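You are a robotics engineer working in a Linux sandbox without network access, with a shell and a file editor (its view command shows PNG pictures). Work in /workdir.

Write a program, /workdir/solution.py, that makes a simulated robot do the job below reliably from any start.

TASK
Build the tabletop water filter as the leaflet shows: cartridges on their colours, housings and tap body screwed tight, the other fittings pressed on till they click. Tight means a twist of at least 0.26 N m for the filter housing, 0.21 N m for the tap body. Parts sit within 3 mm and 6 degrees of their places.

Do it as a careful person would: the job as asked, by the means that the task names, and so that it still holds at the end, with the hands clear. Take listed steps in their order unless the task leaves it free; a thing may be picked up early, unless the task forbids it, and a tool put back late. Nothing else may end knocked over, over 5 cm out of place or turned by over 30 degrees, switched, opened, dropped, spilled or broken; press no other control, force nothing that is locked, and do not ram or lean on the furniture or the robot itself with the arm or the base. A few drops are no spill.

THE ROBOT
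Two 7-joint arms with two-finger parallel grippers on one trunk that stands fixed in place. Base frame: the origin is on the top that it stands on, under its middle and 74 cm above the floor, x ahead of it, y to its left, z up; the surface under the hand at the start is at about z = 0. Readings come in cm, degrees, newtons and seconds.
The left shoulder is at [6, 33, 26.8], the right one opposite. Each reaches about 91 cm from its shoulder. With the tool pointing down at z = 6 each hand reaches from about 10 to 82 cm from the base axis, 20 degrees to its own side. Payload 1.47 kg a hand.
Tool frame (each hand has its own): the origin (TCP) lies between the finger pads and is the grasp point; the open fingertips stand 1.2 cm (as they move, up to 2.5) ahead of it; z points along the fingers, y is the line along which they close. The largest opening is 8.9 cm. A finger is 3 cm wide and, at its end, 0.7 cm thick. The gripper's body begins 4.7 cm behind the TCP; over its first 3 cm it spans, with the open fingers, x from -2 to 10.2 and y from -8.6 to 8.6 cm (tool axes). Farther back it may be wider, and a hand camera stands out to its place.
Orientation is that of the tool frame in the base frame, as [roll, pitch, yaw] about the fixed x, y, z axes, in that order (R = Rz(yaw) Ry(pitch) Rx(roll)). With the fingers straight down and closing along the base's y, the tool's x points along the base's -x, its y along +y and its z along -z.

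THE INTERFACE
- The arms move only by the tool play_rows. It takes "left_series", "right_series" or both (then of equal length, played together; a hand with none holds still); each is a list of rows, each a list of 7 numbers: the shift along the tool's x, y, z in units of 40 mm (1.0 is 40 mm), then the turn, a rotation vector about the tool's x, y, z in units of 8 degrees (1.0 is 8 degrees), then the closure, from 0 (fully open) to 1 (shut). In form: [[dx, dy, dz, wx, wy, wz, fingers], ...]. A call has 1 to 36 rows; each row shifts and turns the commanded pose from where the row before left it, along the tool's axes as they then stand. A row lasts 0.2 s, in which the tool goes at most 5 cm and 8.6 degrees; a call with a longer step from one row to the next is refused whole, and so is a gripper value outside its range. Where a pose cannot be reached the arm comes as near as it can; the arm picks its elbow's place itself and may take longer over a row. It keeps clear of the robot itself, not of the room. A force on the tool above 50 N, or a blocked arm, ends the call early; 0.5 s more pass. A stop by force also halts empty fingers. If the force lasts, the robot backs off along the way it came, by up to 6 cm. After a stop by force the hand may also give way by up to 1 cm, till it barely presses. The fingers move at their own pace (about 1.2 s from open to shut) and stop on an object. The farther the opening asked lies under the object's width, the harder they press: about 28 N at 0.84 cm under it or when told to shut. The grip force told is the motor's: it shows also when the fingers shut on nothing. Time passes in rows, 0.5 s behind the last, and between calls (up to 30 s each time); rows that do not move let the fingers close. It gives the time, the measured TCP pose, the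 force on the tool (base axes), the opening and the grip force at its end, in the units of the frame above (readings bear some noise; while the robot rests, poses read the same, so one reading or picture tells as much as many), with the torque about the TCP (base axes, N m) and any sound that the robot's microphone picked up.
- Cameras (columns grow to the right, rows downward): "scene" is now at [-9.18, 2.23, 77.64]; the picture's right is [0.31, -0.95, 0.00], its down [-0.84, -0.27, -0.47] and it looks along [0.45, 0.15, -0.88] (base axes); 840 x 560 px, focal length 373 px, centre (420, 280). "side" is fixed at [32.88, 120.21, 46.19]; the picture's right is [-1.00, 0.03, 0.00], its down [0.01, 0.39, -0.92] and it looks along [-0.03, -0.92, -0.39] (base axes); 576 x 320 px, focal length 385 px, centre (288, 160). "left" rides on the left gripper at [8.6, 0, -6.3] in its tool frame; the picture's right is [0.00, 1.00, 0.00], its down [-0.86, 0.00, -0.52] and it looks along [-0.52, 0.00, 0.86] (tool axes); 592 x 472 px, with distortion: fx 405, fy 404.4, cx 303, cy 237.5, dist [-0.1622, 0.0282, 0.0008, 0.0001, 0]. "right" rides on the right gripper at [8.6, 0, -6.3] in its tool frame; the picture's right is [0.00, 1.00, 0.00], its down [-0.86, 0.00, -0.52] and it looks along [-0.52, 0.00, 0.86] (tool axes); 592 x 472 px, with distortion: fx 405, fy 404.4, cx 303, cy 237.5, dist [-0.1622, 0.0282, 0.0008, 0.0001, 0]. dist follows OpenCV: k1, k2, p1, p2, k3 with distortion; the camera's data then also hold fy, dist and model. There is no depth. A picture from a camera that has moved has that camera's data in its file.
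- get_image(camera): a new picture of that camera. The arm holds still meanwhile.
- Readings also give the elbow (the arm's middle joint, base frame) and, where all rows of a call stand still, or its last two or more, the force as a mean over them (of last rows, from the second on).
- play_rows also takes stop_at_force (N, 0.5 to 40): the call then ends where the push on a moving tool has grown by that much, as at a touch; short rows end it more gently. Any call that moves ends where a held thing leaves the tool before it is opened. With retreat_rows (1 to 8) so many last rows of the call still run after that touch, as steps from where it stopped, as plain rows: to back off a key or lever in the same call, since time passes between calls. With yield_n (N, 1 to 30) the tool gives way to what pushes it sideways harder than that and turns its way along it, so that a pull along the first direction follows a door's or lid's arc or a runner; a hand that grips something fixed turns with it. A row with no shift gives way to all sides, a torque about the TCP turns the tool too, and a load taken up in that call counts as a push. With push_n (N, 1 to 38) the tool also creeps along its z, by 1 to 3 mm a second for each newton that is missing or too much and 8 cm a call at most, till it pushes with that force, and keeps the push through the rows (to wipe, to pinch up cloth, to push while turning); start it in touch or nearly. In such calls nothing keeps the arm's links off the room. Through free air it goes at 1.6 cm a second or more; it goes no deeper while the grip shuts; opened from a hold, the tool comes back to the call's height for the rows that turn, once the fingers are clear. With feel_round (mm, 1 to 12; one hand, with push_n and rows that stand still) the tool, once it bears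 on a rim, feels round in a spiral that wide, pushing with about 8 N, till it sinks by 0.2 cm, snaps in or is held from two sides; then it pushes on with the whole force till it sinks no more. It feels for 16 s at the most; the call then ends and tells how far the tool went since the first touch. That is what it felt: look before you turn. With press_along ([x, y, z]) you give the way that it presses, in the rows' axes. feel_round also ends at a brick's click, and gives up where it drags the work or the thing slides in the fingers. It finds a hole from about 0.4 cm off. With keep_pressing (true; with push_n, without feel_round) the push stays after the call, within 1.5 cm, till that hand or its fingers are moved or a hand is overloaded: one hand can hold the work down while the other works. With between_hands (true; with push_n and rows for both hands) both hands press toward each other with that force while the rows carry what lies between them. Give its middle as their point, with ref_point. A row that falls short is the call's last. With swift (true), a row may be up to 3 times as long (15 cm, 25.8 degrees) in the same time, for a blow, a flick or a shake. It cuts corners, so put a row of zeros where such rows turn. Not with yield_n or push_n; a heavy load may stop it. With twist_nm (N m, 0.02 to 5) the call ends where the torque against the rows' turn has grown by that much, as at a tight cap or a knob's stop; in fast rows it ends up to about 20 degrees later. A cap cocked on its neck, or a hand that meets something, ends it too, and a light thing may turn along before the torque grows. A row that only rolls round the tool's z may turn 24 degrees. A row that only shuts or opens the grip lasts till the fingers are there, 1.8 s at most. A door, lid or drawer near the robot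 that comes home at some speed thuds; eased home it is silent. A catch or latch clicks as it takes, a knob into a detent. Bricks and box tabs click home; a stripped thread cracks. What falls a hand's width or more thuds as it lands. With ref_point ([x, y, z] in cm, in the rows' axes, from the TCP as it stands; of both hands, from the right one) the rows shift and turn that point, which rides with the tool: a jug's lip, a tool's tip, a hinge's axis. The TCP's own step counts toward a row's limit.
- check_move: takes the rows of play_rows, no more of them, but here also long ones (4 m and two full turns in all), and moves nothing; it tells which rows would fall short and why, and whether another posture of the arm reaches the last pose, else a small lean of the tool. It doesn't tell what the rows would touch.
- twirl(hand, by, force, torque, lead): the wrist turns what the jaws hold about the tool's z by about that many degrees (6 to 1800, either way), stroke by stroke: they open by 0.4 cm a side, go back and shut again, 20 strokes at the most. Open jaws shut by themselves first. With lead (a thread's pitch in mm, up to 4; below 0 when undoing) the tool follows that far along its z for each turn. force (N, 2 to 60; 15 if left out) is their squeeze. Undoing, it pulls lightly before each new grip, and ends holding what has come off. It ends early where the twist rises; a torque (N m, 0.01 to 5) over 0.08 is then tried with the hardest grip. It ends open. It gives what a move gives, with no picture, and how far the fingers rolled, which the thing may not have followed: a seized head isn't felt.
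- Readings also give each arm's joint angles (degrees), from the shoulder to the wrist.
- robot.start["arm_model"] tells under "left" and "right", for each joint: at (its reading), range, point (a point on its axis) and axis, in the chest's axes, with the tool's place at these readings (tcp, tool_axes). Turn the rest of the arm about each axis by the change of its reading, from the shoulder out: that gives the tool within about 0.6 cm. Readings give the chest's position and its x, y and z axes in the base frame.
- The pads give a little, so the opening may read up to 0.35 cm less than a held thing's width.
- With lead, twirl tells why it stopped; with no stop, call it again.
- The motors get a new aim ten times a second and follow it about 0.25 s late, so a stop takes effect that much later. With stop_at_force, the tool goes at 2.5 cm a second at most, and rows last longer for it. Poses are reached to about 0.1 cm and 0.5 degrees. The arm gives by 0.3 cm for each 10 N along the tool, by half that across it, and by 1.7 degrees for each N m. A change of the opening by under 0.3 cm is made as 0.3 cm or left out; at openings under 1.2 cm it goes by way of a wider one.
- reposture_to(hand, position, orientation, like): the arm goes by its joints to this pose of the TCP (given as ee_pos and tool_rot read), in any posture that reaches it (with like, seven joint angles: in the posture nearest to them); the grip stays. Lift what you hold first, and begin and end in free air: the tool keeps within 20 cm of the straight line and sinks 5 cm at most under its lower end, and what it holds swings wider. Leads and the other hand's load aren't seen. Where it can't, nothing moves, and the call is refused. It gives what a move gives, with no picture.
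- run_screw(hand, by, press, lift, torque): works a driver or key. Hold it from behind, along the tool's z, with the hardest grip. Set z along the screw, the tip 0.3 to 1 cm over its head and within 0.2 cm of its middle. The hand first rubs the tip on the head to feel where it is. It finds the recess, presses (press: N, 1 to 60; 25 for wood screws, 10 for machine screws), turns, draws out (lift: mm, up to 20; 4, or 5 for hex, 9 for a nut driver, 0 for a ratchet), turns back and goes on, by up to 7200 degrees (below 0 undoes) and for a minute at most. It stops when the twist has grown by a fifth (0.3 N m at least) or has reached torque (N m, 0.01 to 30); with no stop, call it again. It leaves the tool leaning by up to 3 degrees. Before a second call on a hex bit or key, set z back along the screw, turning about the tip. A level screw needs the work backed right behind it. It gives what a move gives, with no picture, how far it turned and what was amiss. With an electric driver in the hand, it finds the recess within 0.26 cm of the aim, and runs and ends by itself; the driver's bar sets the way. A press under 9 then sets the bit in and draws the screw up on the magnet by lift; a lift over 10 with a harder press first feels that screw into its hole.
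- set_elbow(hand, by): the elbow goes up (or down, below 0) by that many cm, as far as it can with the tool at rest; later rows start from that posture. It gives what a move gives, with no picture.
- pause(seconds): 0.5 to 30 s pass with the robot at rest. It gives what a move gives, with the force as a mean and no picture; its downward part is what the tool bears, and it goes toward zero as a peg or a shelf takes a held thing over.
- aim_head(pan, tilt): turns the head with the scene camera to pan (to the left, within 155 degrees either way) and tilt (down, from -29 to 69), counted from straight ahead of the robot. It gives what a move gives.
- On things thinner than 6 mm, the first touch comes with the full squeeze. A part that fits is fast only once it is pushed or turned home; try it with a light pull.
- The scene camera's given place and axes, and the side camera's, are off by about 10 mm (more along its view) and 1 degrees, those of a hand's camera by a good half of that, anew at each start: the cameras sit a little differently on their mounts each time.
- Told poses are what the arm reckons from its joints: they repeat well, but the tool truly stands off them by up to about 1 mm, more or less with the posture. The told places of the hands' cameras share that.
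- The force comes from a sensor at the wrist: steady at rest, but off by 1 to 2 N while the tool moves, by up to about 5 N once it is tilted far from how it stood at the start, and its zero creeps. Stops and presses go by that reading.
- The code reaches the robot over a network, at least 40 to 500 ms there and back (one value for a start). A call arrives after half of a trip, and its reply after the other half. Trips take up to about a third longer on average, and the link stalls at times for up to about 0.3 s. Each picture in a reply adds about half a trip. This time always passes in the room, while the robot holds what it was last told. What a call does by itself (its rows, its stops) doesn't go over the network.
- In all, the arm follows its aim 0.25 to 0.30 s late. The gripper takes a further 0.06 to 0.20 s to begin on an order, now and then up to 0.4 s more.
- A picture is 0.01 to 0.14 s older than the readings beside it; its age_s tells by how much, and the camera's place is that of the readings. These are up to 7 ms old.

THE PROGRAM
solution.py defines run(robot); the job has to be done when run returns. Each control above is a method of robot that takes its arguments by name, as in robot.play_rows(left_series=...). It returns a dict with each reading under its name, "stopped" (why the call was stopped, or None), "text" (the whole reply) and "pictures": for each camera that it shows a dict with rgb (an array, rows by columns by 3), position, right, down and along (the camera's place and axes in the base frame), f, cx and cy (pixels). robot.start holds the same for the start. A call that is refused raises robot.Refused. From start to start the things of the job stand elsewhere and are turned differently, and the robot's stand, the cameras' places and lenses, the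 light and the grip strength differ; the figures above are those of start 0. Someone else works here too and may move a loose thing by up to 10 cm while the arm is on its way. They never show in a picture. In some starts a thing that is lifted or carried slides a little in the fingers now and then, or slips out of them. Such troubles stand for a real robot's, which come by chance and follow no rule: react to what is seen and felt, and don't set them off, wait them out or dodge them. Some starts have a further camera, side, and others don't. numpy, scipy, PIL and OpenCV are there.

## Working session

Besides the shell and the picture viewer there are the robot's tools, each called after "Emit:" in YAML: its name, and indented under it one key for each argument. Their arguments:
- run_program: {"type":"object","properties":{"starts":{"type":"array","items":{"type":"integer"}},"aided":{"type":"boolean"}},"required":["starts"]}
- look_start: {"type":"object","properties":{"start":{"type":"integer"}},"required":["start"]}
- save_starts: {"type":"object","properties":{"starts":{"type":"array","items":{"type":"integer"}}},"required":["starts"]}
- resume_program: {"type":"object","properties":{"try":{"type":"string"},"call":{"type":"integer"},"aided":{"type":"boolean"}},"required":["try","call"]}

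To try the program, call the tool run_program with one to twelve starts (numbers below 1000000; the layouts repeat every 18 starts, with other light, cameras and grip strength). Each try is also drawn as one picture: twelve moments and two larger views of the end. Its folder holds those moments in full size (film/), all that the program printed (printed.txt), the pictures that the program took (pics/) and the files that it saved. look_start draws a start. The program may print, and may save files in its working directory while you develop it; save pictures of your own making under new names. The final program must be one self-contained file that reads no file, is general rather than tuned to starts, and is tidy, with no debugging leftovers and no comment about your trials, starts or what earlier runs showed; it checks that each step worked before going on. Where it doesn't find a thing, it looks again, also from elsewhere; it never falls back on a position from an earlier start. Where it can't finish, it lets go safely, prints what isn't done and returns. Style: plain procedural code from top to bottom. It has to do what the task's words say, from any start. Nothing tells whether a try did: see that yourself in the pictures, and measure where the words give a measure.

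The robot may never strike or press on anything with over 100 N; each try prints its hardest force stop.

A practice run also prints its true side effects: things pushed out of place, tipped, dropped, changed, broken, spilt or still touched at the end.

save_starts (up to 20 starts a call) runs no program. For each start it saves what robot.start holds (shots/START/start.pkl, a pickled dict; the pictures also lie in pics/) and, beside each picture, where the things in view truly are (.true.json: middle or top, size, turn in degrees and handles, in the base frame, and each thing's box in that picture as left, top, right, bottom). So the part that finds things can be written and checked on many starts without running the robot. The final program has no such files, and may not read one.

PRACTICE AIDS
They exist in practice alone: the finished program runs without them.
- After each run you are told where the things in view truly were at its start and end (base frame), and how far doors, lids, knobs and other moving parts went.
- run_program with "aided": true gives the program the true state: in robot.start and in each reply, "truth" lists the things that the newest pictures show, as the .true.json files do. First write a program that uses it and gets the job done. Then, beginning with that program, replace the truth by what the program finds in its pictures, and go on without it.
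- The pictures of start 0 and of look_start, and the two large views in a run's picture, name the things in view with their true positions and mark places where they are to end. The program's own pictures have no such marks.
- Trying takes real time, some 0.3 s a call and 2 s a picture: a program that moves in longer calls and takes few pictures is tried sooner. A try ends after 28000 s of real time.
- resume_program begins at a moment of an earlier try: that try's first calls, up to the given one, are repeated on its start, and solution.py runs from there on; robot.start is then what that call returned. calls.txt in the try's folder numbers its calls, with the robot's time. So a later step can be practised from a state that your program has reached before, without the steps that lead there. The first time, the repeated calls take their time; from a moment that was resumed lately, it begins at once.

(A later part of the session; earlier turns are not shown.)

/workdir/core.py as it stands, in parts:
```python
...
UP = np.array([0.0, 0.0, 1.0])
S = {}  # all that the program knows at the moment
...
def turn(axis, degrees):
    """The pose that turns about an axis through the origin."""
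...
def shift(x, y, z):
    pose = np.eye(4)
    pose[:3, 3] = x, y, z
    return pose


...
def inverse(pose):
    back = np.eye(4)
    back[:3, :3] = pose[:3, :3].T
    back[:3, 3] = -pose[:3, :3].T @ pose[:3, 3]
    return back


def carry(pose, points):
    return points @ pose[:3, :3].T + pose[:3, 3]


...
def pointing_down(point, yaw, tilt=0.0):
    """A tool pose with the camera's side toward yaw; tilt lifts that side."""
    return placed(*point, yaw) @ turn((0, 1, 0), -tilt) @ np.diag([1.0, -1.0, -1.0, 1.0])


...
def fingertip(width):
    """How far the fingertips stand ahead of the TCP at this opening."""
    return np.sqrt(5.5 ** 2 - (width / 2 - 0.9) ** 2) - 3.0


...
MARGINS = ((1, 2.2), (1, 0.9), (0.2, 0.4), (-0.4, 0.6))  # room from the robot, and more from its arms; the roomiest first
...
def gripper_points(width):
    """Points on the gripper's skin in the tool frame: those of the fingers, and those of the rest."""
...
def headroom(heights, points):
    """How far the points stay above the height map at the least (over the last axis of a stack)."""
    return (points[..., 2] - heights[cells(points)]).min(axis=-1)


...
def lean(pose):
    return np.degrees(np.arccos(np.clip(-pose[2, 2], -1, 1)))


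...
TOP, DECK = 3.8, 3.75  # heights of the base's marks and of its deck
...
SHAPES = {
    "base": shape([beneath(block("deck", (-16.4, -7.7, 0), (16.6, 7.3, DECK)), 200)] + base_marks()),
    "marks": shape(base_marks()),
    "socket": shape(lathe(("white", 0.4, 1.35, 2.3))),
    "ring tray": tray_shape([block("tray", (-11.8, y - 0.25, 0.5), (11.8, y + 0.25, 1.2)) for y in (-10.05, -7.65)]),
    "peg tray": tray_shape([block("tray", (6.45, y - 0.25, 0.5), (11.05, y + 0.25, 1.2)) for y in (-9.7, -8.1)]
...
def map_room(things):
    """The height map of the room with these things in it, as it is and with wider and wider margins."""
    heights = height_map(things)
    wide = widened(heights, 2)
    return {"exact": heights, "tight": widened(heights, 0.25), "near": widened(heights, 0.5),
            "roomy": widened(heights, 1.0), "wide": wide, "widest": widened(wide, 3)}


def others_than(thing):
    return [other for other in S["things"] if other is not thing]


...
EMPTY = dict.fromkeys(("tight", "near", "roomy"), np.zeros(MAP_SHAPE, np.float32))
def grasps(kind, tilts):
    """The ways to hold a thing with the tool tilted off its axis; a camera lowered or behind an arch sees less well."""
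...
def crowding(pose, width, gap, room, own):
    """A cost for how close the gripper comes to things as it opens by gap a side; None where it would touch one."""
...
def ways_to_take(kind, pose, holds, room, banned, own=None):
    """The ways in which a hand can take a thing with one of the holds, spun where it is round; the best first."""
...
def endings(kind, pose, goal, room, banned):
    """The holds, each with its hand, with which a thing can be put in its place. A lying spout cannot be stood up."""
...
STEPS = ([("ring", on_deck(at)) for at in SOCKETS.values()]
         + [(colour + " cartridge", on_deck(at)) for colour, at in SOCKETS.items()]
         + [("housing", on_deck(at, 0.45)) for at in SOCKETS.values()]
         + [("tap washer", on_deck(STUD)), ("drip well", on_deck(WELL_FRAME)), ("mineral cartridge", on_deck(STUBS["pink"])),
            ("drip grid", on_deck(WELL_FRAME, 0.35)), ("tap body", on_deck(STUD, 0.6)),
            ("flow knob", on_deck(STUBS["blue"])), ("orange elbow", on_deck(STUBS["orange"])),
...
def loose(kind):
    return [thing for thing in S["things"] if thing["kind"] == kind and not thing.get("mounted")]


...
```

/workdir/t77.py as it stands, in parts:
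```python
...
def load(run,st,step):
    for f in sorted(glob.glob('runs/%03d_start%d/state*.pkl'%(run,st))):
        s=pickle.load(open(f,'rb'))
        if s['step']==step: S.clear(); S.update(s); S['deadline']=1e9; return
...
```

```bash
cd /workdir && cat t77.py t78.py t45.py t22.py t76.py ed.py cl.sh dv.py lg.py | head -220; ls runs 2>/dev/null | tail -5; ls
```

```text
from t10 import *
import glob
def load(run,st,step):
    for f in sorted(glob.glob('runs/%03d_start%d/state*.pkl'%(run,st))):
        s=pickle.load(open(f,'rb'))
        if s['step']==step: S.clear(); S.update(s); S['deadline']=1e9; return
if __name__=='__main__':
  for st in (124,115):
    load(19,st,10); t=loose('tap washer')[0]; b=S['base']['pose']; print(six(inverse(b)@t['pose']))
    room=map_room(others_than(t)); own=own_map('tap washer',t['pose'])
    for name,holds,pose,ow in (('grasp',grasps('tap washer',FROM_ABOVE+(45,-45)),t['pose'],own),('touch',touches('tap washer'),raised(t['pose'],.6),EMPTY['near'])):
      for hold in holds:
        ok=[s for s in spins('tap washer') if crowding(pose@turn(UP,s)@hold['grasp'],hold['width'],.3*(hold['width']>0),room,ow) is not None]
        if ok:
            at=pose@turn(UP,ok[len(ok)//2])@hold['grasp']
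            print(name,round(lean(at)),round(at[2,0],1),hold.get('tips'),ok,[why(h,at,4,room) for h in HANDS])
from t77 import *
load(19,115,10); t=loose('tap washer')[0]; b=S['base']['pose']; room=map_room(others_than(t))
print([(u['kind'][:6],(inverse(b)@u['pose'])[:3,3].round(1)) for u in S['things'] if u['kind'] in('housing','tap washer','green cartridge')])
p=(inverse(b)@t['pose'])[:3,3]
for tilt in (0,15,-15,30,-30,-40,45,55):
  o=''
  for yaw in (-180,-135,-90,-45,0,45,90,135):
    at=b@pointing_down(p+.6*UP,yaw,tilt)@shift(1.5*np.sign(tilt),0,-fingertip(0)); f,r=(carry(at,q) for q in gripper_points(0))
    o+=' %5.1f/%5.1f'%(headroom(room['tight'],f),headroom(room['near'],r))
  print(tilt,o)
from dv import *
import glob
def at(run,st,n):
    L,V=state(run,st,0); F=sorted(glob.glob('runs/%03d_start%d/state*.pkl'%(run,st)))
    S.update(pickle.load(open([f for f in F if int(f[-8:-4])<=n][-1],'rb'))); core.note=lambda *a,**k:None
    S['reading']=[r for _,_,r,_ in L[:n+1] if not isinstance(r,str) and 'left_ee_pos' in r][-1]; S['fine']={}; S['room']=map_room(S['things']); return L,V
if __name__=='__main__':
    L,V=at(14,31,181); print(L[182][2]['text'][-600:]); print(joints('left'),joints('right'),S['park'],S['margin'])
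    for n in (181,182):
        S['reading']=[r for _,_,r,_ in L[:n+1] if 'left_ee_pos' in r][-1]; S['margin']=0
        pose,balls=arm_balls('right',joints('right')); others=rest_of_robot('right'); P=tool_points('right'); skin=carry(pose,P)
        d=np.linalg.norm(skin[:,None]-others[:,:3],axis=2)-others[:,3]; i,j=np.unravel_index(d.argmin(),d.shape); print(n,pose[:3,3].round(1),'skin %.1f %s o%d'%(d.min(),P[i].round(1),j-len(MAST)),others[j].round(1))
        d=np.linalg.norm(balls[9:,None,:3]-others[:,:3],axis=2)-balls[9:,3:]-others[:,3]; i,j=np.unravel_index(d.argmin(),d.shape); print('  ball %.1f b%d o%d'%(d.min(),i+9,j-len(MAST)),others[j].round(1),balls[i+9].round(1))
    choose_park(115)
    for m in MARGINS:
        w=free_way('right',park_pose('right'),(m,)); print(m,w and ([p[:3,3].round(1) for p in w[0]],len(w[1])))
# whole job on the kinematic stand-in
from t10 import *
import fake
class F(fake.Fake):
    def play_rows(s,**kw):
        r=super().play_rows(**kw); r['stopped']=None; r['heard']=''; r['text']=''
        for h in HANDS:
            if h+'_series' in kw:
                if kw[h+'_series'][-1][6]>.999: r[h+'_opening']=W[0]
                if 'stop_at_force' in kw: s.t+=.3
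                if 'twist_nm' in kw:
                    s.tw+=sum(x[5] for x in kw[h+'_series'])*8
                    if s.tw>1050: s.tw=0; r['stopped']='twist'
                elif len(kw[h+'_series'])==2 and -kw[h+'_series'][0][2]*4<-.4 and 'stop_at_force' not in kw and W[1]: r['heard']='snap'
        return r
    def reposture_to(s,hand,position,orientation,like):
        s.r=dict(s.r); s.calls+=1; s.t+=1+np.abs(np.array(like)-s.r[hand+'_joint angles']).max()/50; s.sw+=1
        s.r[hand+'_ee_pos']=position; s.r[hand+'_tool_rot']=orientation; s.r[hand+'_joint angles']=like; s.r['stopped']=None; s.r['t']=s.t; return s.r
W=[0,0]
import faulthandler; faulthandler.dump_traceback_later(500,exit=True)
t0=core.take
def take2(thing,way): W[:]=way['width'],thing['kind'] in PRESSED; return t0(thing,way)
core.tighten=lambda *a:True; core.screw=lambda *a:None; core.take=take2; core.look=lambda h:None; core.best_variant=lambda k,p,*a:(.8,p); core.settle=lambda k,p,*a:(p,.8,0); core.find_in_hand=lambda *a:False; core.find_base=lambda *a:None; core.tare=lambda h:None; core.felt=lambda h:np.zeros(6); core.in_place=lambda *a:True; core.gives_way=lambda h:S.update(heard="snap") or True; core.said=lambda:''
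core.note=lambda *a,**k: a[0] in('TROUBLE','LOST','MOVED','bear') and print('  ',*a)
for st in map(int,sys.argv[1:]):
    world(st); L=lg.load(8 if st>11 else 6,st); R=F(core,L[0][2]); R.tw=R.sw=0; R.r['stopped']=None; S.update(robot=R,reading=R.r,fine={},bumps=0,heard=''); S['room']=map_room(S['things'])
    for h in HANDS: park(h)
    o=''
    for kind,loc in STEPS:
        t=R.t; mount(kind,loc); o+=' %s%.0f'%(kind[:3],R.t-t)
    print(st,o,'total %.0f calls %d swings %d'%(R.t,R.calls,R.sw))
exec(open('t22.py').read().split('for st in map')[0])
for st in map(int,sys.argv[1:]):
    world(st); L=lg.load(8 if st>11 else 6,st); R=F(core,L[0][2]); R.tw=R.sw=0; R.r['stopped']=None; S.update(robot=R,reading=R.r,fine={},bumps=0,heard=''); S['room']=map_room(S['things'])
    for h in HANDS: park(h)
    for kind in COUNTS:
        try: drag(loose(kind)[0])
        except (Lost,Trouble) as e: print(repr(e)[:50],end=' ')
def sub(f,a,b,n=1):
    f='/workdir/src/'+f; s=open(f).read(); assert s.count(a)>=1,(f,a[:60]); assert n==0 or s.count(a)==n,(f,a[:60],s.count(a)); open(f,'w').write(s.replace(a,b))
def cut(f,a,b,new):
    f='/workdir/src/'+f; s=open(f).read(); i=s.index(a); j=s.index(b,i) if b else len(s); open(f,'w').write(s[:i]+new+s[j:])
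cl () 
{ 
    sed -E 's/ \| (left|right) joints allow[^/]*//; s/the force on the tool changed by as much as was asked.*/FORCE/; s/ (left|right) joints allow[^/]*//' $1 | cut -c1-${2:-200}
}
show () 
{ 
    grep -E '^[0-9]' runs/${R:-019}_start$1/notes.txt | awk -v a=$2 -v b=$3 '$1>=a && $1<=b' | sed -E 's/(left|right) joints allow[^]]*\]//' | cut -c1-${4:-170}
}
# dev helpers on top of core
from core import *
import core,lg,pickle,time
from mont import mont
np.set_printoptions(precision=2,suppress=True,linewidth=170)
def setup(L):
    S.clear(); S.update(reading=L[0][2],views=[],fine={}); learn_arms(L[0][2]); V=[]
    for h,p,r,t in lg.pics(L):
        if h in HANDS: S['reading']=r; v=make_view(h,p); v['truth']=t; V.append(v)
    S['views']=V; return V
def overlay(view,things,size=480,margin=25,gamma=.8,crop=True,text=None):
    Q=[project(view,before(view,p),outline(view,f,before(view,p),500)[0]) for f,p in things]; Q=np.vstack(Q+[np.zeros((0,2))])
    if crop and len(Q): lo=np.maximum(Q.min(0)-margin,0).astype(int); hi=np.minimum(Q.max(0)+margin,(WIDTH,HEIGHT)).astype(int)
    else: lo,hi=np.array([0,0]),np.array([WIDTH,HEIGHT])
    zoom=size/max(hi-lo)
    im=cv2.resize((255*(view['image'][lo[1]:hi[1],lo[0]:hi[0],::-1]/255.)**gamma).astype(np.uint8),None,fx=zoom,fy=zoom,interpolation=cv2.INTER_CUBIC)
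    for q in Q: cv2.circle(im,tuple(np.round(((q-lo+.5)*zoom-.5)*8).astype(int)),5,(0,255,0),-1,cv2.LINE_AA,3)
    im=cv2.rotate(im,cv2.ROTATE_180)
    if text: cv2.putText(im,text,(3,14),0,.5,(0,255,255),1,cv2.LINE_AA)
    return im
def tbase(L):
    t=[t for t in L[0][2]['truth'] if t['name']=='filter base'][0]; return placed(*t['centre'][:2],0,t['yaw'])
def six(p): return np.r_[p[:3,3],turn_vector(p)]
def setup6(st):
    L=lg.load(6,st); V=setup(L); b,c=pickle.load(open('/workdir/c6.pkl','rb'))[st]
    for h in HANDS: S[h].update(c[h])
    S['things']=[{'kind':'base','pose':b}]; return L,V,b
def mapimg(H,scale=12):
    im=cv2.applyColorMap(np.clip(np.sqrt(np.maximum(H,0)/scale)*255,0,255).astype(np.uint8),cv2.COLORMAP_TURBO)
    return np.ascontiguousarray(im[160:560,200:860][::-1,::-1])
import glob
def state(run,st,k=0):
    """restores S from the k-th saved state; returns the log and all views"""
    L=lg.load(run,st); V=setup(L); S.update(pickle.load(open(sorted(glob.glob('/workdir/runs/%03d_start%d/state*.pkl'%(run,st)))[k],'rb')))
    n=[i for i,r in enumerate(L) if r[0]=='get_image' and r[1]['camera'] in HANDS]
    for v,i in zip(V,n): v['n']=i
    return L,V
import pickle,glob,numpy as np
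def load(run,st=None):
    d=glob.glob(f'/workdir/runs/{run:03d}_start{"*" if st is None else st}')[0]
    f=open(d+'/log.pkl','rb'); out=[]
    while True:
        try: out.append(pickle.load(f))
        except Exception: break
    return out
def pics(L):
    """[(hand, picture, readings before, truth)]"""
    out=[]; rd=L[0][2]
    for n,kw,r,cpu in L[1:]:
        if isinstance(r,str): continue
        if n=='get_image': out.append((kw['camera'],r['pictures'][kw['camera']],rd,r.get('truth')))
        elif 'left_ee_pos' in r: rd=r
    return out
019_start117
019_start120
019_start122
019_start124
019_start26
__pycache__
build.py
c6.pkl
cal1.pkl
cal1.py
cl.sh
core.py
dev.py
dv.py
e1.py
e10.py
e11.py
e2.py
e3.py
e4.py
e5.py
e6.py
e7.py
e8.py
e9.py
ed.py
fake.py
kin0.py
lg.py
lib0.py
m1.pkl
m1.py
m10.py
m11.py
m2.pkl
m2.py
m3.py
m4.py
m5.py
m6.py
m7.py
m8.py
m9.pkl
m9.py
mkw.py
mont.py
ortho.py
ov.py
pics
runs
shots
smp_drip_grid.pkl
smp_drip_well.pkl
smp_flow_knob.pkl
smp_gauge.pkl
smp_spout.pkl
smp_tap_body.pkl
smp_tap_washer.pkl
solution.py
src
src_c10
src_c11
src_c12
src_c13
src_c14
src_c3
src_c6
src_c7
src_c8
src_c9
start0
t1.py
t10.py
t11.py
t12.py
t13.py
t14.py
t15.py
t16.py
t17.py
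t18.py
t19.py
t2.py
t20.py
t21.py
t22.py
t23.py
t24.py
t25.py
t26.py
t27.py
t28.py
t29.py
t3.py
t30.py
t31.py
t32.py
t33.py
t34.py
t35.py
t36.py
t37.py
t38.py
t39.py
t4.py
t40.py
t41.py
t42.py
t43.py
t44.py
t45.py
t46.py
t47.py
t48.py
t49.py
t5.py
t50.py
t51.py
t52.py
t53.py
t54.py
t55.py
t56.py
t57.py
t58.py
t59.py
t6.py
t60.py
t61.py
t62.py
t63.py
t64.py
t65.py
t66.py
t67.py
t68.py
t69.py
t7.py
t70.py
t71.py
t72.py
t73.py
t74.py
t75.py
t76.py
t77.py
t78.py
t8.py
t9.py
u.py
v
vis0.py
w
wood.pkl
x
```

```bash
cd /workdir && cat t10.py | head -40; python3 t77.py; python3 t78.py; for s in 108 109 110 111 112 113 115 117 120 122 124; do echo "== $s"; grep -E 'LOST|DROPPED|finds' runs/019_start$s/notes.txt | cut -c1-130 | awk '/LOST|DROPPED/{if(l)print l; l=""; print substr($0,1,60); next}{l=$0}END{if(l)print l}' | head -14; done
```

```text
from dv import *
import sys
core.note=lambda *a,**k:None
def world(st):
    S.clear(); S.update(pickle.load(open('/workdir/w/w%d.pkl'%st,'rb')))
    if st==0 and not any(t['kind']=='black cartridge' for t in S['things']): S['things'].append({'kind':'black cartridge','pose':placed(35.4,73.8,0)})
    choose_park(115); S['deadline']=1e9; S['busy']=None; [S[h].setdefault('zero',np.zeros(6)) for h in HANDS]
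    return None,None,S['base']['pose']
def job(b,line):
    t0=time.process_time()
    for kind,loc in STEPS:
        c=[t for t in S['things'] if t['kind']==kind and not t.get('done')]; t=c[0]; line+=' |'+kind[:3]; t1=time.process_time()
        for k in range(4):
            w=plan(t,b@loc,[])
            if not w: line+=" FAIL"; break
            T1,T2=t['pose']@w['grasp'],w['goal']@w['grasp']
            line+=' '+w['hand'][0]+('%.0f/%.0f'%(lean(T1),lean(T2)) if lean(T1)>2 or lean(T2)>2 else '')+('@%.0f'%bearing((inverse(b)@T2)[:3,0]) if w['final'] and kind.split()[-1] in('body','knob') else '')+('!' if w['gap']<.4 else '')
            t['pose']=w['goal']; S['busy']=w['hand']
            if w['final']: break
        else: line+=' LOOP'
        t['done']=True; t['pose']=b@loc
        if time.process_time()-t1>5: line+='[%.0fs]'%(time.process_time()-t1)
    print(line,'%.0fs'%(time.process_time()-t0),flush=True)
if __name__=='__main__':
  for st in map(int,sys.argv[1:]):
    L,V,b=world(st); job(b,'%d'%st)
def why(hand,pose,width,room):
    angles=posture(hand,pose)
    if angles is None: return 'noIK %s'%polar(hand,pose).round()
    g,balls=self_gap(hand,angles,hand_points(width)[::3],parked_robot(hand))
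    return '%s m%.0f gap%.1f head%.1f'%(angles.round(),joint_margin(hand,angles),g,headroom(room['widest'],balls[12:,:3]-balls[12:,3:]*UP))
[ 6.83 -0.98  3.98  5.54 -2.41 88.05]
touch 5 -0.1 None [210, 220] ['[ 56.  13.   0. 130.  -9.  36. -78.] m51 gap16.1 head3.0', 'noIK [ 46.  39.   7.  -2.  -5. 172.]']
touch 47 0.7 None [310] ['[ 15.  32.  53. 156.  36. -55. -38.] m25 gap7.1 head8.1', '[ 57.  16.  12. 131. -49.  68. 157.] m18 gap13.3 head8.1']
touch 56 0.8 None [30, 70, 90, 100, 110, 300, 310, 320, 340, 350] ['[ 84.  35. -34. 159. -14. -68.  13.] m22 gap7.2 head6.1', '[ 61.  27.  10. 119. -44.  83. 162.] m13 gap12.4 head6.1']
touch 5 -0.1 None [170, 180, 210, 220, 230] ['[ 57.  13.   0. 130.  -9.  36. -87.] m51 gap16.0 head3.0', '[  46.   -2.    1.  152.   -5.   26. -157.] m18 gap16.0 head3.0']
[ 5.75 -1.4   3.82  0.02  0.08 91.65]
[('housin', array([5.1, 3.3, 4.2])), ('housin', array([-11.9,   3.3,   4.2])), ('housin', array([-3.4,  3.3,  4.2])), ('green ', array([5.1, 3.3, 3.7])), ('tap wa', array([ 5.8, -1.4,  3.8]))]
0    0.6/ -5.2  -9.2/ -5.2   0.6/ -2.6 -10.0/ -5.2   0.6/ -5.2  -9.2/ -5.2   0.6/ -2.6 -10.0/ -5.2
15    0.6/ -5.4  -6.6/ -5.4  -0.4/ -2.9  -5.7/ -5.4   0.6/ -5.4  -8.8/ -5.0  -9.4/  0.2  -9.4/ -4.6
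-15    0.6/ -5.4  -8.8/ -5.0  -9.4/  2.8  -9.4/ -4.6   0.6/ -5.4  -6.6/ -5.4  -0.4/ -3.3  -5.7/ -5.4
30    0.6/ -5.1  -8.5/ -5.9  -7.0/ -5.9  -7.7/ -5.9   0.6/ -5.9  -8.9/ -4.4  -8.9/  1.4  -8.9/  1.4
-30    0.6/ -7.6  -8.9/ -4.4  -8.9/  4.2  -8.9/  2.5   0.6/ -5.1  -8.5/ -5.9  -7.0/ -5.9  -7.7/ -7.6
-40    0.6/ -6.1  -8.1/  1.2  -8.5/  4.1  -8.5/  0.7   0.6/ -5.1  -8.7/ -6.3  -8.0/ -6.3  -8.0/ -9.4
45    0.6/ -4.5  -8.8/ -6.6  -8.2/ -6.6  -8.8/ -6.6   0.6/ -6.4  -7.8/  2.4  -8.4/  2.4  -8.4/  2.4
55    0.6/  2.7  -9.0/ -7.2  -8.5/ -7.3  -9.0/ -7.3   0.6/ -6.0  -7.1/  3.0  -7.5/  3.1  -7.5/  3.4
== 108
200 428 LOST the housing is not where it was left joints all
204 434 finds housing [[0.60 [40.1 48.2 3.40] 0]]
340 726 LOST it has slipped out of the fingers right joints 
344 732 finds tap body [[0.56 [28.6 -12.8 1.75] 0]]
528 1084 LOST it has slipped out of the fingers right joints
530 1086 finds red elbow [[0.49 [30.5 40.1 1.14] -0.04] [0.27 [30.2 39.7 1.82] -0.99]]
== 109
192 387 LOST it has slipped out of the fingers left joints a
196 393 finds housing [[0.66 [51.0 51.4 2.79] -0.03]]
== 110
== 111
349 733 LOST it has slipped out of the fingers left joints a
359 753 finds tap body [[0.52 [28.4 -2.30 1.48] 0.03]]
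361 762 LOST the tap body is not where it was left joints al
365 769 finds tap body [[0.50 [28.4 -2.30 1.71] -0.01]]
== 112
206 420 LOST the housing is not where it was left joints all
210 429 finds housing [[0.59 [39.3 27.2 3.36] -0.02]]
== 113
230 471 LOST it has slipped out of the fingers left joints a
234 477 finds housing [[0.61 [44.2 8.16 5.24] 1.00] [0.32 [44.5 8.25 5.37] -1.00]]
273 573 LOST it has slipped out of the fingers right joints 
277 582 finds tap washer [[0.56 [24.2 -47.2 1.23] 0.98]]
281 591 LOST it has slipped out of the fingers right joints 
285 599 finds tap washer [[0.59 [24.2 -46.5 1.20] 0.98]]
335 702 LOST the mineral cartridge is not where it was right
339 709 finds mineral cartridge [[0.56 [42.0 7.57 4.12] 1.00] [0.35 [42.0 7.58 4.50] -1.00]]
345 723 DROPPED mineral cartridge [29.5 -17.7 20.6]
345 723 LOST test drop right joints allow a turn about the t
376 784 finds mineral cartridge [[0.64 [24.6 -16.4 6.57] -0.27] [0.16 [25.7 -13.6 4.40] -1.00]]
436 903 LOST the drip grid is not where it was right joints 
440 909 finds drip grid [[0.78 [27.8 -43.7 1.59] 1.00]]
580 1200 DROPPED flow knob [21.8 -5.43 16.9]
== 115
134 277 DROPPED black cartridge [32.4 11.5 22.2]
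134 277 LOST test drop left joints allow a turn about the to
138 285 finds black cartridge [[0.69 [26.5 6.91 5.51] -0.01]]
280 642 LOST it has slipped out of the fingers left joints a
332 744 finds tap washer [[0.54 [29.0 4.07 4.26] 1.00]]
460 1000 DROPPED tap body [25.5 2.34 15.6]
460 1000 LOST test drop left joints allow a turn about the t
485 1071 finds tap body [[0.48 [10.5 26.2 1.67] 0.01]]
655 1468 DROPPED orange elbow [26.6 19.2 18.1]
655 1468 LOST test drop right joints allow a turn about the 
657 1472 finds orange elbow [[0.49 [24.6 19.7 4.77] -0.05] [0.26 [23.0 18.3 2.05] -0.99]]
671 1509 LOST the orange elbow is not where it was right joi
749 1668 finds orange elbow [[0.36 [24.3 19.9 4.53] -0.10] [0.28 [24.5 19.5 5.64] -0.99]]
839 1874 DROPPED gauge [26.9 13.8 13.8]
== 117
262 582 LOST it has slipped out of the fingers right joints 
267 592 finds tap washer [[0.57 [20.7 -35.3 1.56] 1.00]]
274 606 LOST it has slipped out of the fingers heard: thud /
284 633 finds tap washer [[0.60 [16.3 -26.3 0.91] 0.96]]
333 713 LOST the tap washer is not where it was left joints 
337 721 finds tap washer [[0.54 [22.3 1.32 4.16] 0.99]]
354 756 LOST the tap washer is not where it was right joints
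477 1004 finds drip well [[0.58 [25.2 -5.64 4.68] 1.00]]
== 120
149 286 LOST the housing is not where it was left joints all
153 293 finds housing [[0.57 [37.4 48.1 5.73] 1.00] [0.49 [37.4 48.1 5.21] -1.00]]
== 122
151 292 LOST the housing is not where it was left joints all
155 298 finds housing [[0.52 [33.4 24.8 5.74] 1.00] [0.44 [33.4 24.8 5.24] -1.00]]
541 1092 LOST it has slipped out of the fingers right joints
551 1114 finds spout [[0.16 [45.3 -44.9 5.97] 1.00] [0.48 [44.2 -36.8 1.44] -0.12]]
== 124
67 144 LOST it has slipped out of the fingers left joints al
115 249 finds ring [[0.57 [24.3 40.3 1.48] 0.99]]
284 661 LOST it has slipped out of the fingers right joints 
339 765 finds tap washer [[0.67 [33.1 -5.19 4.33] 1.00]]
476 1009 LOST it has slipped out of the fingers right joints
480 1016 finds tap body [[0.69 [3.66 -41.8 1.37] 0.03]]
486 1030 LOST it has slipped out of the fingers right joints
588 1222 finds tap body [[0.25 [33.1 -61.6 1.96] 0]]
646 1356 LOST it has slipped out of the fingers stopped (rig
650 1366 finds tap body [[0.42 [25.4 -42.0 1.43] -0.06]]
710 1496 LOST the gauge is not where it was left joints allo
714 1504 finds tap body [[0.06 [39.0 -7.52 6.87] 1.00]]
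781 1625 LOST the spout is not on the tap right joints allow
885 1837 finds spout [[0.13 [44.3 -39.4 5.98] 1.00] [0.19 [32.1 -13.9 1.32] -0.04]]
```

```bash
cd /workdir && . ./cl.sh; ls x; cat t24.py; for a in "113 266 295" "117 255 295" "115 272 281" "124 276 285"; do echo == $a; show $a 140; done
```

```text
a.py
drop.py
e1.py
full.py
guard.py
mech1.py
ring.py
run.py
survey.py
t18.py
from dv import *
import sys
run,st,a,b=map(int,sys.argv[1:5]); L=lg.load(run,st)
for i in range(a,b+1):
    n,kw,r,cpu=L[i]
    if isinstance(r,str): print(i,n,'REFUSED',r[:200]); continue
    h=kw.get('hand') or kw.get('camera') or ('left' if 'left_series' in kw else 'right')
    if n=='get_image': print(i,n,h); continue
    rows=kw.get(h+'_series',[])
    print(i,n,h,'%.1f'%r['t'],len(rows),'rows',{k:v for k,v in kw.items() if not k.endswith('series') and k not in('hand','position','orientation','like')},r[h+'_ee_pos'],r[h+'_tool_rot'],'F',r[h+'_contact_force'],'op',r[h+'_opening'],r[h+'_gripper_force'],r.get('heard') or '',(r['stopped'] or '')[:70])
    if len(sys.argv)>5: print(np.array(rows)[:8])
== 113 266 295
270 567 see tap washer 0.54 [-0.08 0.09 0.01 -0.02 -0.02 -0.89] 1
271 570 down tap washer -0.04 [0.11 -0.05 0.01 0.01 -0.13 0.06] None
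272 571 grip tap washer 3.67 27.8
273 573 LOST it has slipped out of the fingers  / heard: thud / stopped in row 7 (right hand): the held thing left the tool; the commanded p
277 582 finds tap washer [[0.56 [24.2 -47.2 1.23] 0.98]]
277 582 PLAN tap washer right True 26.7 14.9 3.80 0.80 [24.1 -47.2 0.88]
279 586 see tap washer 0.52 [0.13 -0.10 0.04 -1.39 0.62 6.93] 1
280 589 down tap washer 0.04 [-0.01 0.03 -0.04 0.23 0.18 0.01] None
281 591 LOST it has slipped out of the fingers  / stopped in row 1 (right hand): the held thing left the tool; the commanded pose is now the
285 599 finds tap washer [[0.59 [24.2 -46.5 1.20] 0.98]]
285 599 PLAN tap washer right True 26.0 14.9 3.80 0.80 [24.2 -46.4 0.86]
287 603 see tap washer 0.46 [0.18 -0.12 0.05 -2.38 1.20 13.1] 1
288 606 down tap washer -0.07 [0.06 0 0.04 -0.09 -0.06 0.21] None
289 608 grip tap washer 3.64 27.4
291 615 held tap washer 0.65 [-0.22 -0.05 -0.03 -0.17 -1.35 0.52] | 0.69 [-0.33 -0.06 0.09 -0.51 -2.57 0.66]
291 615 base base 0.74 159 [0.02 0.03 0.05 0 -0.01 -0.07]
292 619 touch tap washer 0.07 [-0.03 -0.01] [0.20 0.60 0.10 -0.08 0.03 -0.02] 
295 621 base base 0.75 165 [0.02 -0.03 -0.02 -0.01 -0.01 0.02]
== 117 255 295
259 576 see tap washer 0.40 [0.06 0 0.01 0.03 -0.06 -1.55] 1
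260 580 down tap washer -0.01 [-0.09 -0.01 -0.04 0.22 0.06 -0.22] None
261 581 grip tap washer 3.40 27.8
262 582 LOST it has slipped out of the fingers  / stopped in row 2 (right hand): the held thing left the tool; the commanded pose is now the
267 592 finds tap washer [[0.57 [20.7 -35.3 1.56] 1.00]]
267 592 PLAN tap washer right True 30.0 30.0 3.80 0.80 [20.7 -35.3 1.20]
270 598 see tap washer 0.44 [0 -0.06 0.01 -0.02 -0.07 -2.58] 1
271 600 down tap washer -0.04 [-0.10 0 -0.02 -0.12 0.16 -0.05] None
272 602 grip tap washer 3.67 27.7
274 606 LOST it has slipped out of the fingers heard: thud / stopped (right hand): the held thing left the tool; the commanded pose is now t
278 615 finds tap washer [[0.41 [16.7 -26.3 1.03] 1.00]]
284 633 finds tap washer [[0.60 [16.3 -26.3 0.91] 0.96]]
284 633 PLAN tap washer left True 16.9 30.0 3.80 0.80 [16.4 -26.3 0.53]
292 652 see tap washer 0.46 [-0.07 0.01 0.03 0.15 -0.40 0.40] 1
293 655 down tap washer -0.02 [-0.04 -0.03 0.02 -0.29 -0.13 -0.06] None
294 657 grip tap washer 3.72 25.9
== 115 272 281
272 625 base base 0.62 62 [0 0.04 0 0 0 -0.16]
272 625 after housing 0.70 [0.05 0.07 0.18 0.43 -0.32 -0.17] true None
272 625 PLAN tap washer left True 15.0 15.1 3.80 0.80 [26.4 -32.8 1.20]
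275 630 see tap washer 0.57 [-0.02 0.11 0.01 0.04 0 1.37] 1
276 634 down tap washer -0.02 [0 -0.04 0.02 0.07 0.14 0.15] None
277 636 grip tap washer 3.64 27.1
280 642 LOST it has slipped out of the fingers  / stopped in row 3 (left hand): the held thing left the tool; the commanded pose is now the 
== 124 276 285
280 647 see tap washer 0.38 [-0.05 -0.13 0 -0.02 -0.01 -5.72] 1
281 650 down tap washer 0.03 [0.04 -0.04 -0.02 0.04 -0.20 0.14] None
282 651 grip tap washer 3.67 27.8
284 661 LOST it has slipped out of the fingers  / stopped in row 8 (right hand): the held thing left the tool; the commanded pose is now the
```

```bash
cd /workdir; for f in runs/01[3-9]_start*/notes.txt; do awk -v f=$(echo $f | cut -d/ -f2) '/PLAN tap washer/{if(l)print f,l; l=$6" "$7" "$8" z"$13; on=1; next} /PLAN/{if(l)print f,l; l="";on=0} on&&/grip tap/{l=l" op"$6} on&&/held tap/{l=l" held"$6$7","$8","$9} on&&/LOST/{l=l" LOST"($0~/slipped/?"slip":"gone")} on&&/TROUBLE/{l=l" TROUBLE"} on&&/after tap/{l=l" ok"} END{if(l)print f,l}' $f; done
```

```text
014_start31 left True 0 z-25.1 TROUBLE
014_start31 left True 0 z-25.1 TROUBLE
014_start31 left True 0 z-25.1 TROUBLE
014_start31 left True 0 z-25.1 TROUBLE
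014_start31 left True 0 z-25.1 TROUBLE
014_start31 left True 0 z-25.1 TROUBLE
014_start31 left True 0 z-25.1 TROUBLE
014_start31 left True 0 z-25.1 TROUBLE
014_start31 left True 0 z-25.1 TROUBLE
014_start31 left True 0 z-25.1 TROUBLE
014_start31 right True 15.0 z-25.1 TROUBLE
014_start31 right True 15.0 z-25.1 TROUBLE
014_start41 right True 15.0 z-46.2 op3.81 held0.58[-0.13,-0.02,0.03 ok
014_start42 right True 15.0 z-47.1 op3.67 held0.56[-0.06,0.01,0.06 ok
014_start44 right True 0 z-50.3 op3.76 held0.53[-0.22,0,0.10 ok
015_start37 right True 0 z-51.2 op3.72 held0.71[-0.07,0,0.01 ok
016_start29 right True 0 z-53.6 op3.76 held0.71[-0.07,-0.03,-0.03 ok
016_start33 right True 30.0 z-45.8 LOSTgone
016_start33 right True 30.0 z-45.7 LOSTgone
016_start35 right True 15.0 z-45.8 op3.69 held0.74[-0.12,-0.02,0.01 ok
016_start67 left True 0 z-25.2 op3.75 held0.60[-0.06,0,0.02 ok
017_start28 right True 15.0 z-45.7 op3.68 held0.75[-0.03,0.04,0.03 ok
017_start51 right True 15.0 z-45.8 op3.67 LOSTgone
017_start51 right True 15.0 z-45.8 op3.67 held0.71[-0.05,-0.03,0.02 ok
017_start60 right True 15.0 z-47.0 op3.67 held0.68[-0.04,-0.01,0 ok
017_start85 left True 0 z-25.2 op3.76 held0.70[-0.01,0,0.04 ok
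018_start51 right True 15.0 z-45.8 op3.67 held0.70[0.02,0.02,-0.03 ok
018_start85 left True 0 z-25.2 op3.72 LOSTslip
018_start85 left True 0 z11.3 op3.76 held0.74[0.01,0,0.02 ok
019_start108 right True 0 z-20.7 op3.67 held0.73[-0.03,-0.01,0.01 ok
019_start109 right True 0 z-51.2 op3.76 held0.73[-0.09,0,0.02 ok
019_start110 right True 0 z-45.1 op3.80 held0.66[-0.11,-0.01,0.04 ok
019_start111 right True 0 z-62.1 op3.77 held0.73[-0.03,-0.01,0.01 ok
019_start112 right True 0 z-52.7 op3.72 held0.70[-0.09,-0.01,0.01 ok
019_start113 right True 15.0 z-46.2 op3.67 LOSTslip
019_start113 right True 26.7 z-47.2 LOSTslip
019_start113 right True 26.0 z-46.4 op3.64 held0.65[-0.22,-0.05,-0.03 ok
019_start115 left True 15.0 z-32.8 op3.64 LOSTslip
019_start115 washer [29.0 4.07 z
019_start117 left True 30.0 z-35.7 TROUBLE
019_start117 right True 30.0 z-35.7 op3.40 LOSTslip
019_start117 right True 30.0 z-35.3 op3.67 LOSTslip
019_start117 left True 16.9 z-26.3 op3.72 held0.39[0.06,0,0.02 held0.58[-0.01,0,0.01 ok TROUBLE
019_start117 left True 12.9 z1.08 LOSTgone
019_start117 left True 25.7 z1.36 op0 TROUBLE
019_start117 right True 21.1 z1.27 LOSTgone
019_start117 right True 15.0 z2.74
019_start117 right True 15.0 z2.76 op3.72 held0.48[0.02,0.01,-0.09 ok
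019_start120 left True 0 z-22.8 op3.71 held0.68[-0.09,0,0 ok
019_start122 right True 0 z-47.2 op3.81 held0.75[-0.08,0,0.04 ok
019_start124 right True 15.0 z-40.6 op3.67 LOSTslip
019_start124 washer [33.1 -5.18 z
```

```bash
cd /workdir && python3 t24.py 19 113 271 273 | cut -c1-230; python3 t24.py 19 113 280 281| cut -c1-230; python3 t24.py 19 117 260 262| cut -c1-230; python3 t24.py 19 117 272 274| cut -c1-230; python3 t24.py 19 115 277 280| cut -c1-230; python3 t24.py 19 124 282 284| cut -c1-230; cat x/run.py | head -30
```

```text
271 play_rows right 569.6 10 rows {'stop_at_force': 6} [22.01, -46.05, 3.98] [-180.0, 15.1, -42.6] F [0.6, -0.1, 0.1] op 5.36 0.1  
272 play_rows right 571.1 1 rows {} [22.01, -46.07, 4.06] [-180.0, 15.0, -42.6] F [0.5, -0.6, 1.9] op 3.67 27.8  
273 play_rows right 573.3 34 rows {} [23.01, -47.68, 16.36] [-179.4, 11.7, -17.7] F [0.5, -0.3, 0.2] op 0.0 18.0 thud stopped in row 7 (right hand): the held thing left the tool; the comma
280 play_rows right 589.1 11 rows {'stop_at_force': 6} [24.68, -47.42, 3.71] [178.8, 26.7, -15.4] F [0.4, -0.1, 0.1] op 5.36 0.1  
281 play_rows right 591.2 1 rows {} [25.02, -47.5, 4.09] [178.9, 26.4, -15.0] F [0.6, -0.1, 0.7] op 0.0 22.0  stopped in row 1 (right hand): the held thing left the tool; the comma
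260 play_rows right 579.5 10 rows {'stop_at_force': 6} [21.77, -35.47, 4.14] [-179.9, -30.0, -152.1] F [-0.4, -0.3, -0.1] op 5.4 0.0  
261 play_rows right 581.0 1 rows {} [21.85, -35.46, 4.31] [-179.8, -29.9, -152.2] F [-0.8, 0.8, 5.2] op 3.4 27.8  
262 play_rows right 582.3 34 rows {} [21.83, -35.48, 11.1] [-179.8, -29.7, -152.2] F [-1.0, -0.5, -0.1] op 0.0 22.3  stopped in row 2 (right hand): the held thing left the tool; the comma
272 play_rows right 602.0 1 rows {} [21.0, -35.82, 4.08] [179.7, -30.0, 125.9] F [-0.4, -0.3, -0.2] op 3.67 27.7  
273 play_rows right 603.8 5 rows {} [21.03, -35.75, 20.35] [179.7, -30.1, 125.9] F [-0.2, -0.2, -0.4] op 3.67 28.5  
274 reposture_to right 605.6 0 rows {} [28.25, -31.48, 18.53] [-179.4, -29.9, 103.3] F [-0.5, -0.3, -0.6] op 0.0 22.6 thud stopped (right hand): the held thing left the tool; the commanded pose
277 play_rows left 635.7 1 rows {} [26.33, -32.92, 4.13] [-179.9, -15.2, -99.5] F [0.6, -0.8, 2.3] op 3.64 27.1  
278 play_rows left 637.4 4 rows {} [26.4, -32.88, 15.69] [-179.9, -15.2, -99.5] F [0.0, -0.6, -0.3] op 3.64 26.8  
279 reposture_to left 641.3 0 rows {} [26.28, 4.5, 19.15] [180.0, -15.3, 47.4] F [-0.2, -0.8, -0.3] op 3.64 26.0  
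280 play_rows left 642.5 3 rows {} [26.23, 4.28, 10.34] [179.9, -14.9, 48.1] F [-0.2, -0.7, 0.1] op 1.16 1.4  stopped in row 3 (left hand): the held thing left the tool; the comman
282 play_rows right 651.3 1 rows {} [26.9, -40.8, 4.09] [-179.9, -14.7, -157.5] F [-0.7, 0.2, 1.4] op 3.67 27.8  
283 play_rows right 658.9 34 rows {} [32.61, -8.93, 18.44] [-177.0, -11.4, 23.9] F [-0.8, 0.3, -0.4] op 3.67 27.7  
284 play_rows right 661.1 8 rows {} [29.94, -3.9, 10.4] [-180.0, -14.8, 50.2] F [-0.6, 1.0, -0.7] op 0.0 22.8  stopped in row 8 (right hand): the held thing left the tool; the comma
def _start(robot):
    robot=_Rec(robot); S.clear(); S.update(robot=robot,reading=robot.start,views=[],fine={},heard='',searches=0,busy=None)
    return robot
def _steps(which):
    for k in which:
        kind,loc=STEPS[k]; S['step']=k; S['cap']=S['reading']['t']+330; save_state()
        try: mount(kind,loc)
        except Exception as e:
            note('ERROR',kind,repr(e),_tb.format_exc()[-400:] if not isinstance(e,Trouble) else '',said()); print('ERR',kind,repr(e)[:60])
            if any(S[h]['load'] is not None for h in HANDS): return
    S['cap']=1e9; S['room']=map_room(S['things'])
    for h in HANDS: park(h)
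def run(robot):
    t0=_tm.time(); robot=_start(robot); learn_arms(robot.start)
    survey(); note('things',[t['kind'][:5] for t in S['things']])
    _steps(WHICH.get(_ST,range(len(STEPS))))
    print(round(S['reading']['t']),round(_tm.time()-t0),round(_tm.process_time()))
WHICH={}
_aim_of=aim_of
def aim_of(kind,way):
    a=_aim_of(kind,way)
    return shift(*(0.2*heading(90*_ST)))@a if kind=='ring' and way['final'] and S.get('step')==0 else a
_tamp=tamp; _push=push
def tamp(thing,way,newtons):
    global push
    hand=way['hand']; hs=heading(bearing(-thing['pose'][:3,2])); note('TAMP',newtons)
    if newtons==10: return _tamp(thing,way,10)
    if newtons==16:
        def push(hand,forces,floor):
            play(hand,[raised(tool(hand),-0.4)]*2); note('dragA',felt(hand)); play(hand,[shift(*(0.45*hs))@tool(hand)]*3); note('dragB',felt(hand))
```

```bash
cd /workdir && cat > t79.py <<'E'
from t77 import *
import sys
def holds_for(specs):
    out=[]
    for tilt,past in specs:
        s=abs(np.sin(np.radians(tilt)))
        out.append({'cost':0,'width':3.8,'tips':.1,'tag':(tilt,past),'grasp':pointing_down((np.sign(tilt)*past,0,.1+1.5*s),0,tilt)@shift(0,0,-fingertip(3.8))})
    return out
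load(19,115,10); t=loose('tap washer')[0]; b=S['base']['pose']; room=map_room(others_than(t))
sets=[('0',[(0,0)]),('a',[(15,1),(-15,1)]),('b',[(8,.7),(-8,.7)]),('c',[(30,.9),(-30,.9)]),('d',[(-12,.35),(12,.35)]),('e',[(-10,0),(10,0)])]
ring=SHAPES['tap washer']['points']
for y in np.arange(6,-7.1,-.5):
    o='%5.1f '%y
    for x in np.arange(-16,16.1,.5):
        p=b@shift(x,y,DECK+.06)
        if headroom(room['exact'],carry(p,np.vstack([ring,ring*(.5,.5,1)])))<-.15: o+=' '; continue
        c='.'
        for name,specs in sets:
            if any(crowding(p@turn(UP,s)@h['grasp'],3.8,.3,room,EMPTY['near']) is not None for h in holds_for(specs) for s in range(0,360,10)): c=name; break
        o+=c
    print(o)
for st in (113,115,117,124):
    load(19,st,9); t=loose('tap washer')[0]; room=map_room(others_than(t)); goal=S['base']['pose']@STEPS[9][1]; S['margin']=MARGINS[0]
    E=endings('tap washer',t['pose'],goal,room,[])
    print(st,[(e['hand'][0],round(lean(e['grasp'])*np.sign(e['grasp'][2,0])),round(e['cost'],1)) for e in E if e['tips']<.11+1.5*abs(np.sin(np.radians(lean(e['grasp']))))])
    print('   ',[(w['hand'][0],round(lean(w['grasp'])*np.sign(w['grasp'][2,0])),round(w['cost'],1)) for w in islice(ways_to_take('tap washer',t['pose'],E,room,[]),12)])
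    print('    level',[(w['hand'][0],round(w['cost'],1)) for w in islice(ways_to_take('tap washer',t['pose'],grasps('tap washer',(0,)),room,[]),6)])
E
python3 t79.py
```

```text
  6.0                  .                .                abaaaaa0000000
  5.5                                                    caaa      0000
  5.0                                                     aa        000
  4.5                                                     ca         00
  4.0                                                     ca         00
  3.5                                                                 0
  3.0                                                      a          0
  2.5                                                     cc         00
  2.0                                                     ..         aa
  1.5                                                     ..        aaa
  1.0                                                                  
  0.5 d                                 .                              
  0.0 a               ..               ..                              
 -0.5 ab             ....             .....                            
 -1.0 abaa         ........         ........                           
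 -1.5 aaaaaac cdceccceedeecccd    ceeceeeeeeee    .                    
 -2.0 aaa     aaa     bbcaa     aaaa.     ..aa                         
 -2.5 a        a        aa       aaa       aa                          
 -3.0                   .         .         .                          
 -3.5                                                       ..aa..     
 -4.0                                                       ..aac.     
 -4.5                                                       ..aa..     
 -5.0                                       .                          
 -5.5                   .         a         a                          
 -6.0 0       aa       aa0       aaa       aaa                         
 -6.5 000    0aaaa    aa00a0    aaaaaa    aaaaa                        
 -7.0 0000000000000000000000000000000000000000000aaa                   
113 [('l', 0, np.float64(1.6)), ('r', 0, np.float64(1.5)), ('l', 15, np.float64(7.8)), ('r', 15, np.float64(8.4)), ('l', -15, np.float64(8.5)), ('r', -15, np.float64(8.2)), ('l', 30, np.float64(8.3)), ('r', 30, np.float64(9.0)), ('l', -30, np.float64(15.6)), ('r', -30, np.float64(15.2))]
    [('r', -15, np.float64(11.3)), ('r', -15, np.float64(11.8)), ('r', -15, np.float64(12.0)), ('r', -15, np.float64(13.4)), ('r', -15, np.float64(13.7)), ('r', 15, np.float64(13.9)), ('r', 15, np.float64(13.9)), ('r', 30, np.float64(14.3)), ('r', 30, np.float64(14.4)), ('l', 30, np.float64(15.1)), ('r', -30, np.float64(20.7)), ('r', -30, np.float64(21.9))]
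    level []
115 [('l', 0, np.float64(1.5)), ('r', 0, np.float64(1.7)), ('l', 15, np.float64(7.6)), ('r', 15, np.float64(6.2)), ('l', -15, np.float64(8.2)), ('r', -15, np.float64(8.4)), ('l', 30, np.float64(8.5)), ('r', 30, np.float64(7.8)), ('l', -30, np.float64(15.4)), ('r', -30, np.float64(15.6))]
    [('l', 15, np.float64(9.7)), ('l', 15, np.float64(10.2)), ('l', 30, np.float64(11.1)), ('l', 15, np.float64(11.4)), ('r', -15, np.float64(11.7)), ('r', 15, np.float64(12.0)), ('r', 15, np.float64(12.0)), ('r', -15, np.float64(12.3)), ('r', 15, np.float64(12.4)), ('r', -15, np.float64(12.4)), ('r', 15, np.float64(12.4)), ('l', -15, np.float64(12.7))]
    level []
117 [('l', 0, np.float64(1.5)), ('r', 0, np.float64(1.6)), ('l', 15, np.float64(8.2)), ('r', 15, np.float64(8.0)), ('l', -15, np.float64(8.3)), ('r', -15, np.float64(8.3)), ('l', 30, np.float64(8.0)), ('r', 30, np.float64(7.7)), ('l', -30, np.float64(15.4)), ('r', -30, np.float64(15.5))]
    [('l', 30, np.float64(10.7)), ('l', 30, np.float64(12.0)), ('l', 15, np.float64(13.3)), ('r', 30, np.float64(14.3)), ('r', 30, np.float64(14.4)), ('r', 30, np.float64(15.6)), ('r', -30, np.float64(19.6)), ('l', -30, np.float64(19.9)), ('r', -30, np.float64(20.0)), ('r', -30, np.float64(22.0)), ('r', -30, np.float64(22.0)), ('l', -30, np.float64(22.3))]
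    level []
124 [('l', 0, np.float64(1.7)), ('r', 0, np.float64(1.8)), ('l', 15, np.float64(7.9)), ('r', 15, np.float64(6.0)), ('l', -15, np.float64(8.5)), ('r', -15, np.float64(8.4)), ('l', 30, np.float64(7.9)), ('r', 30, np.float64(8.0)), ('l', -30, np.float64(15.6)), ('r', -30, np.float64(15.4))]
    [('r', 15, np.float64(10.7)), ('r', 15, np.float64(10.7)), ('l', 30, np.float64(11.1)), ('r', 15, np.float64(11.3)), ('r', -15, np.float64(11.4)), ('r', 15, np.float64(11.5)), ('r', -15, np.float64(11.6)), ('r', -15, np.float64(11.7)), ('r', -15, np.float64(12.4)), ('r', -15, np.float64(12.6)), ('l', 30, np.float64(12.7)), ('r', 30, np.float64(13.7))]
    level []
```

```bash
cd /workdir && cat > t80.py <<'E'
from t77 import *
for st in (113,115,117,124,109):
    load(19,st,9); t=loose('tap washer')[0]; room=map_room(others_than(t)); S['margin']=MARGINS[0]; tr=[u for u in S['things'] if u['kind']=='peg tray'][0]['pose']
    print(st,six(inverse(tr)@t['pose']),[(u['kind'],(inverse(tr)@u['pose'])[:3,3].round(1)) for u in S['things'] if u is not t and np.linalg.norm((u['pose']-t['pose'])[:2,3])<11 and 'tray' not in u['kind']])
    h=grasps('tap washer',(0,))[0]; o=''
    for s in range(0,360,20):
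        at=t['pose']@turn(UP,s)@h['grasp']; f,r=(carry(at,np.vstack(p)) for p in zip(gripper_points(3.8),gripper_points(4.4)))
        o+=' %.1f/%.1f'%(headroom(room['tight'],f),headroom(room['near'],r))
    print(o)
E
python3 t80.py
```

```text
113 [ 8.75 -8.83  1.2   0.    0.   92.33] [('flow knob', array([ 2.1, -8.8,  0.5])), ('drip well', array([ 8.8, -0.5,  0.5]))]
 0.1/4.2 0.1/4.0 0.1/5.4 0.1/4.7 0.6/4.7 0.6/4.7 0.1/4.7 0.1/5.4 0.1/4.0 0.1/4.2 0.1/4.0 0.1/5.4 0.1/4.7 0.6/4.7 0.6/4.7 0.1/4.7 0.1/5.4 0.1/4.0
115 [ 8.75 -8.77  1.18  0.   -0.   90.84] [('mineral cartridge', array([ 11.2, -16.2,   1.6])), ('drip well', array([ 8.7, -0.5,  0.5]))]
 0.1/5.4 0.1/5.4 0.1/5.4 0.1/4.7 0.5/4.6 0.1/4.6 0.1/4.7 0.1/5.4 0.1/5.4 0.1/5.4 0.1/5.1 0.1/5.1 0.1/4.7 0.5/4.6 0.1/4.6 0.1/4.7 0.1/5.4 0.1/5.4
117 [ 8.75 -8.75  1.17  0.   -0.   89.17] [('drip well', array([ 8.7, -0.4,  0.5]))]
 0.1/5.4 0.1/5.4 0.1/5.4 0.1/5.1 0.5/4.7 0.5/4.7 0.1/4.7 0.1/5.4 0.1/5.4 0.1/5.4 0.1/5.4 0.1/5.4 0.1/5.1 0.5/4.7 0.5/4.7 0.1/4.7 0.1/5.4 0.1/5.4
124 [ 8.76 -8.76  1.19  0.   -0.   88.05] [('drip well', array([ 8.7, -0.5,  0.5]))]
 0.1/5.4 0.1/5.4 0.1/5.4 0.1/4.7 0.6/4.7 0.6/4.7 0.1/4.7 0.1/5.4 0.1/5.4 0.1/5.4 0.1/5.4 0.1/5.4 0.1/4.7 0.6/4.7 0.6/4.7 0.1/4.7 0.1/5.4 0.1/5.4
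109 [ 8.82 -8.78  1.2   0.    0.   91.85] [('flow knob', array([ 2.2, -8.8,  0.5]))]
 0.1/4.0 0.1/3.6 0.1/5.4 0.1/5.4 0.8/5.4 0.1/5.4 0.1/5.4 0.1/5.4 0.1/3.6 0.1/4.0 0.1/3.6 0.1/5.4 0.1/5.4 0.8/5.4 0.1/5.4 0.1/5.4 0.1/5.4 0.1/3.6
```

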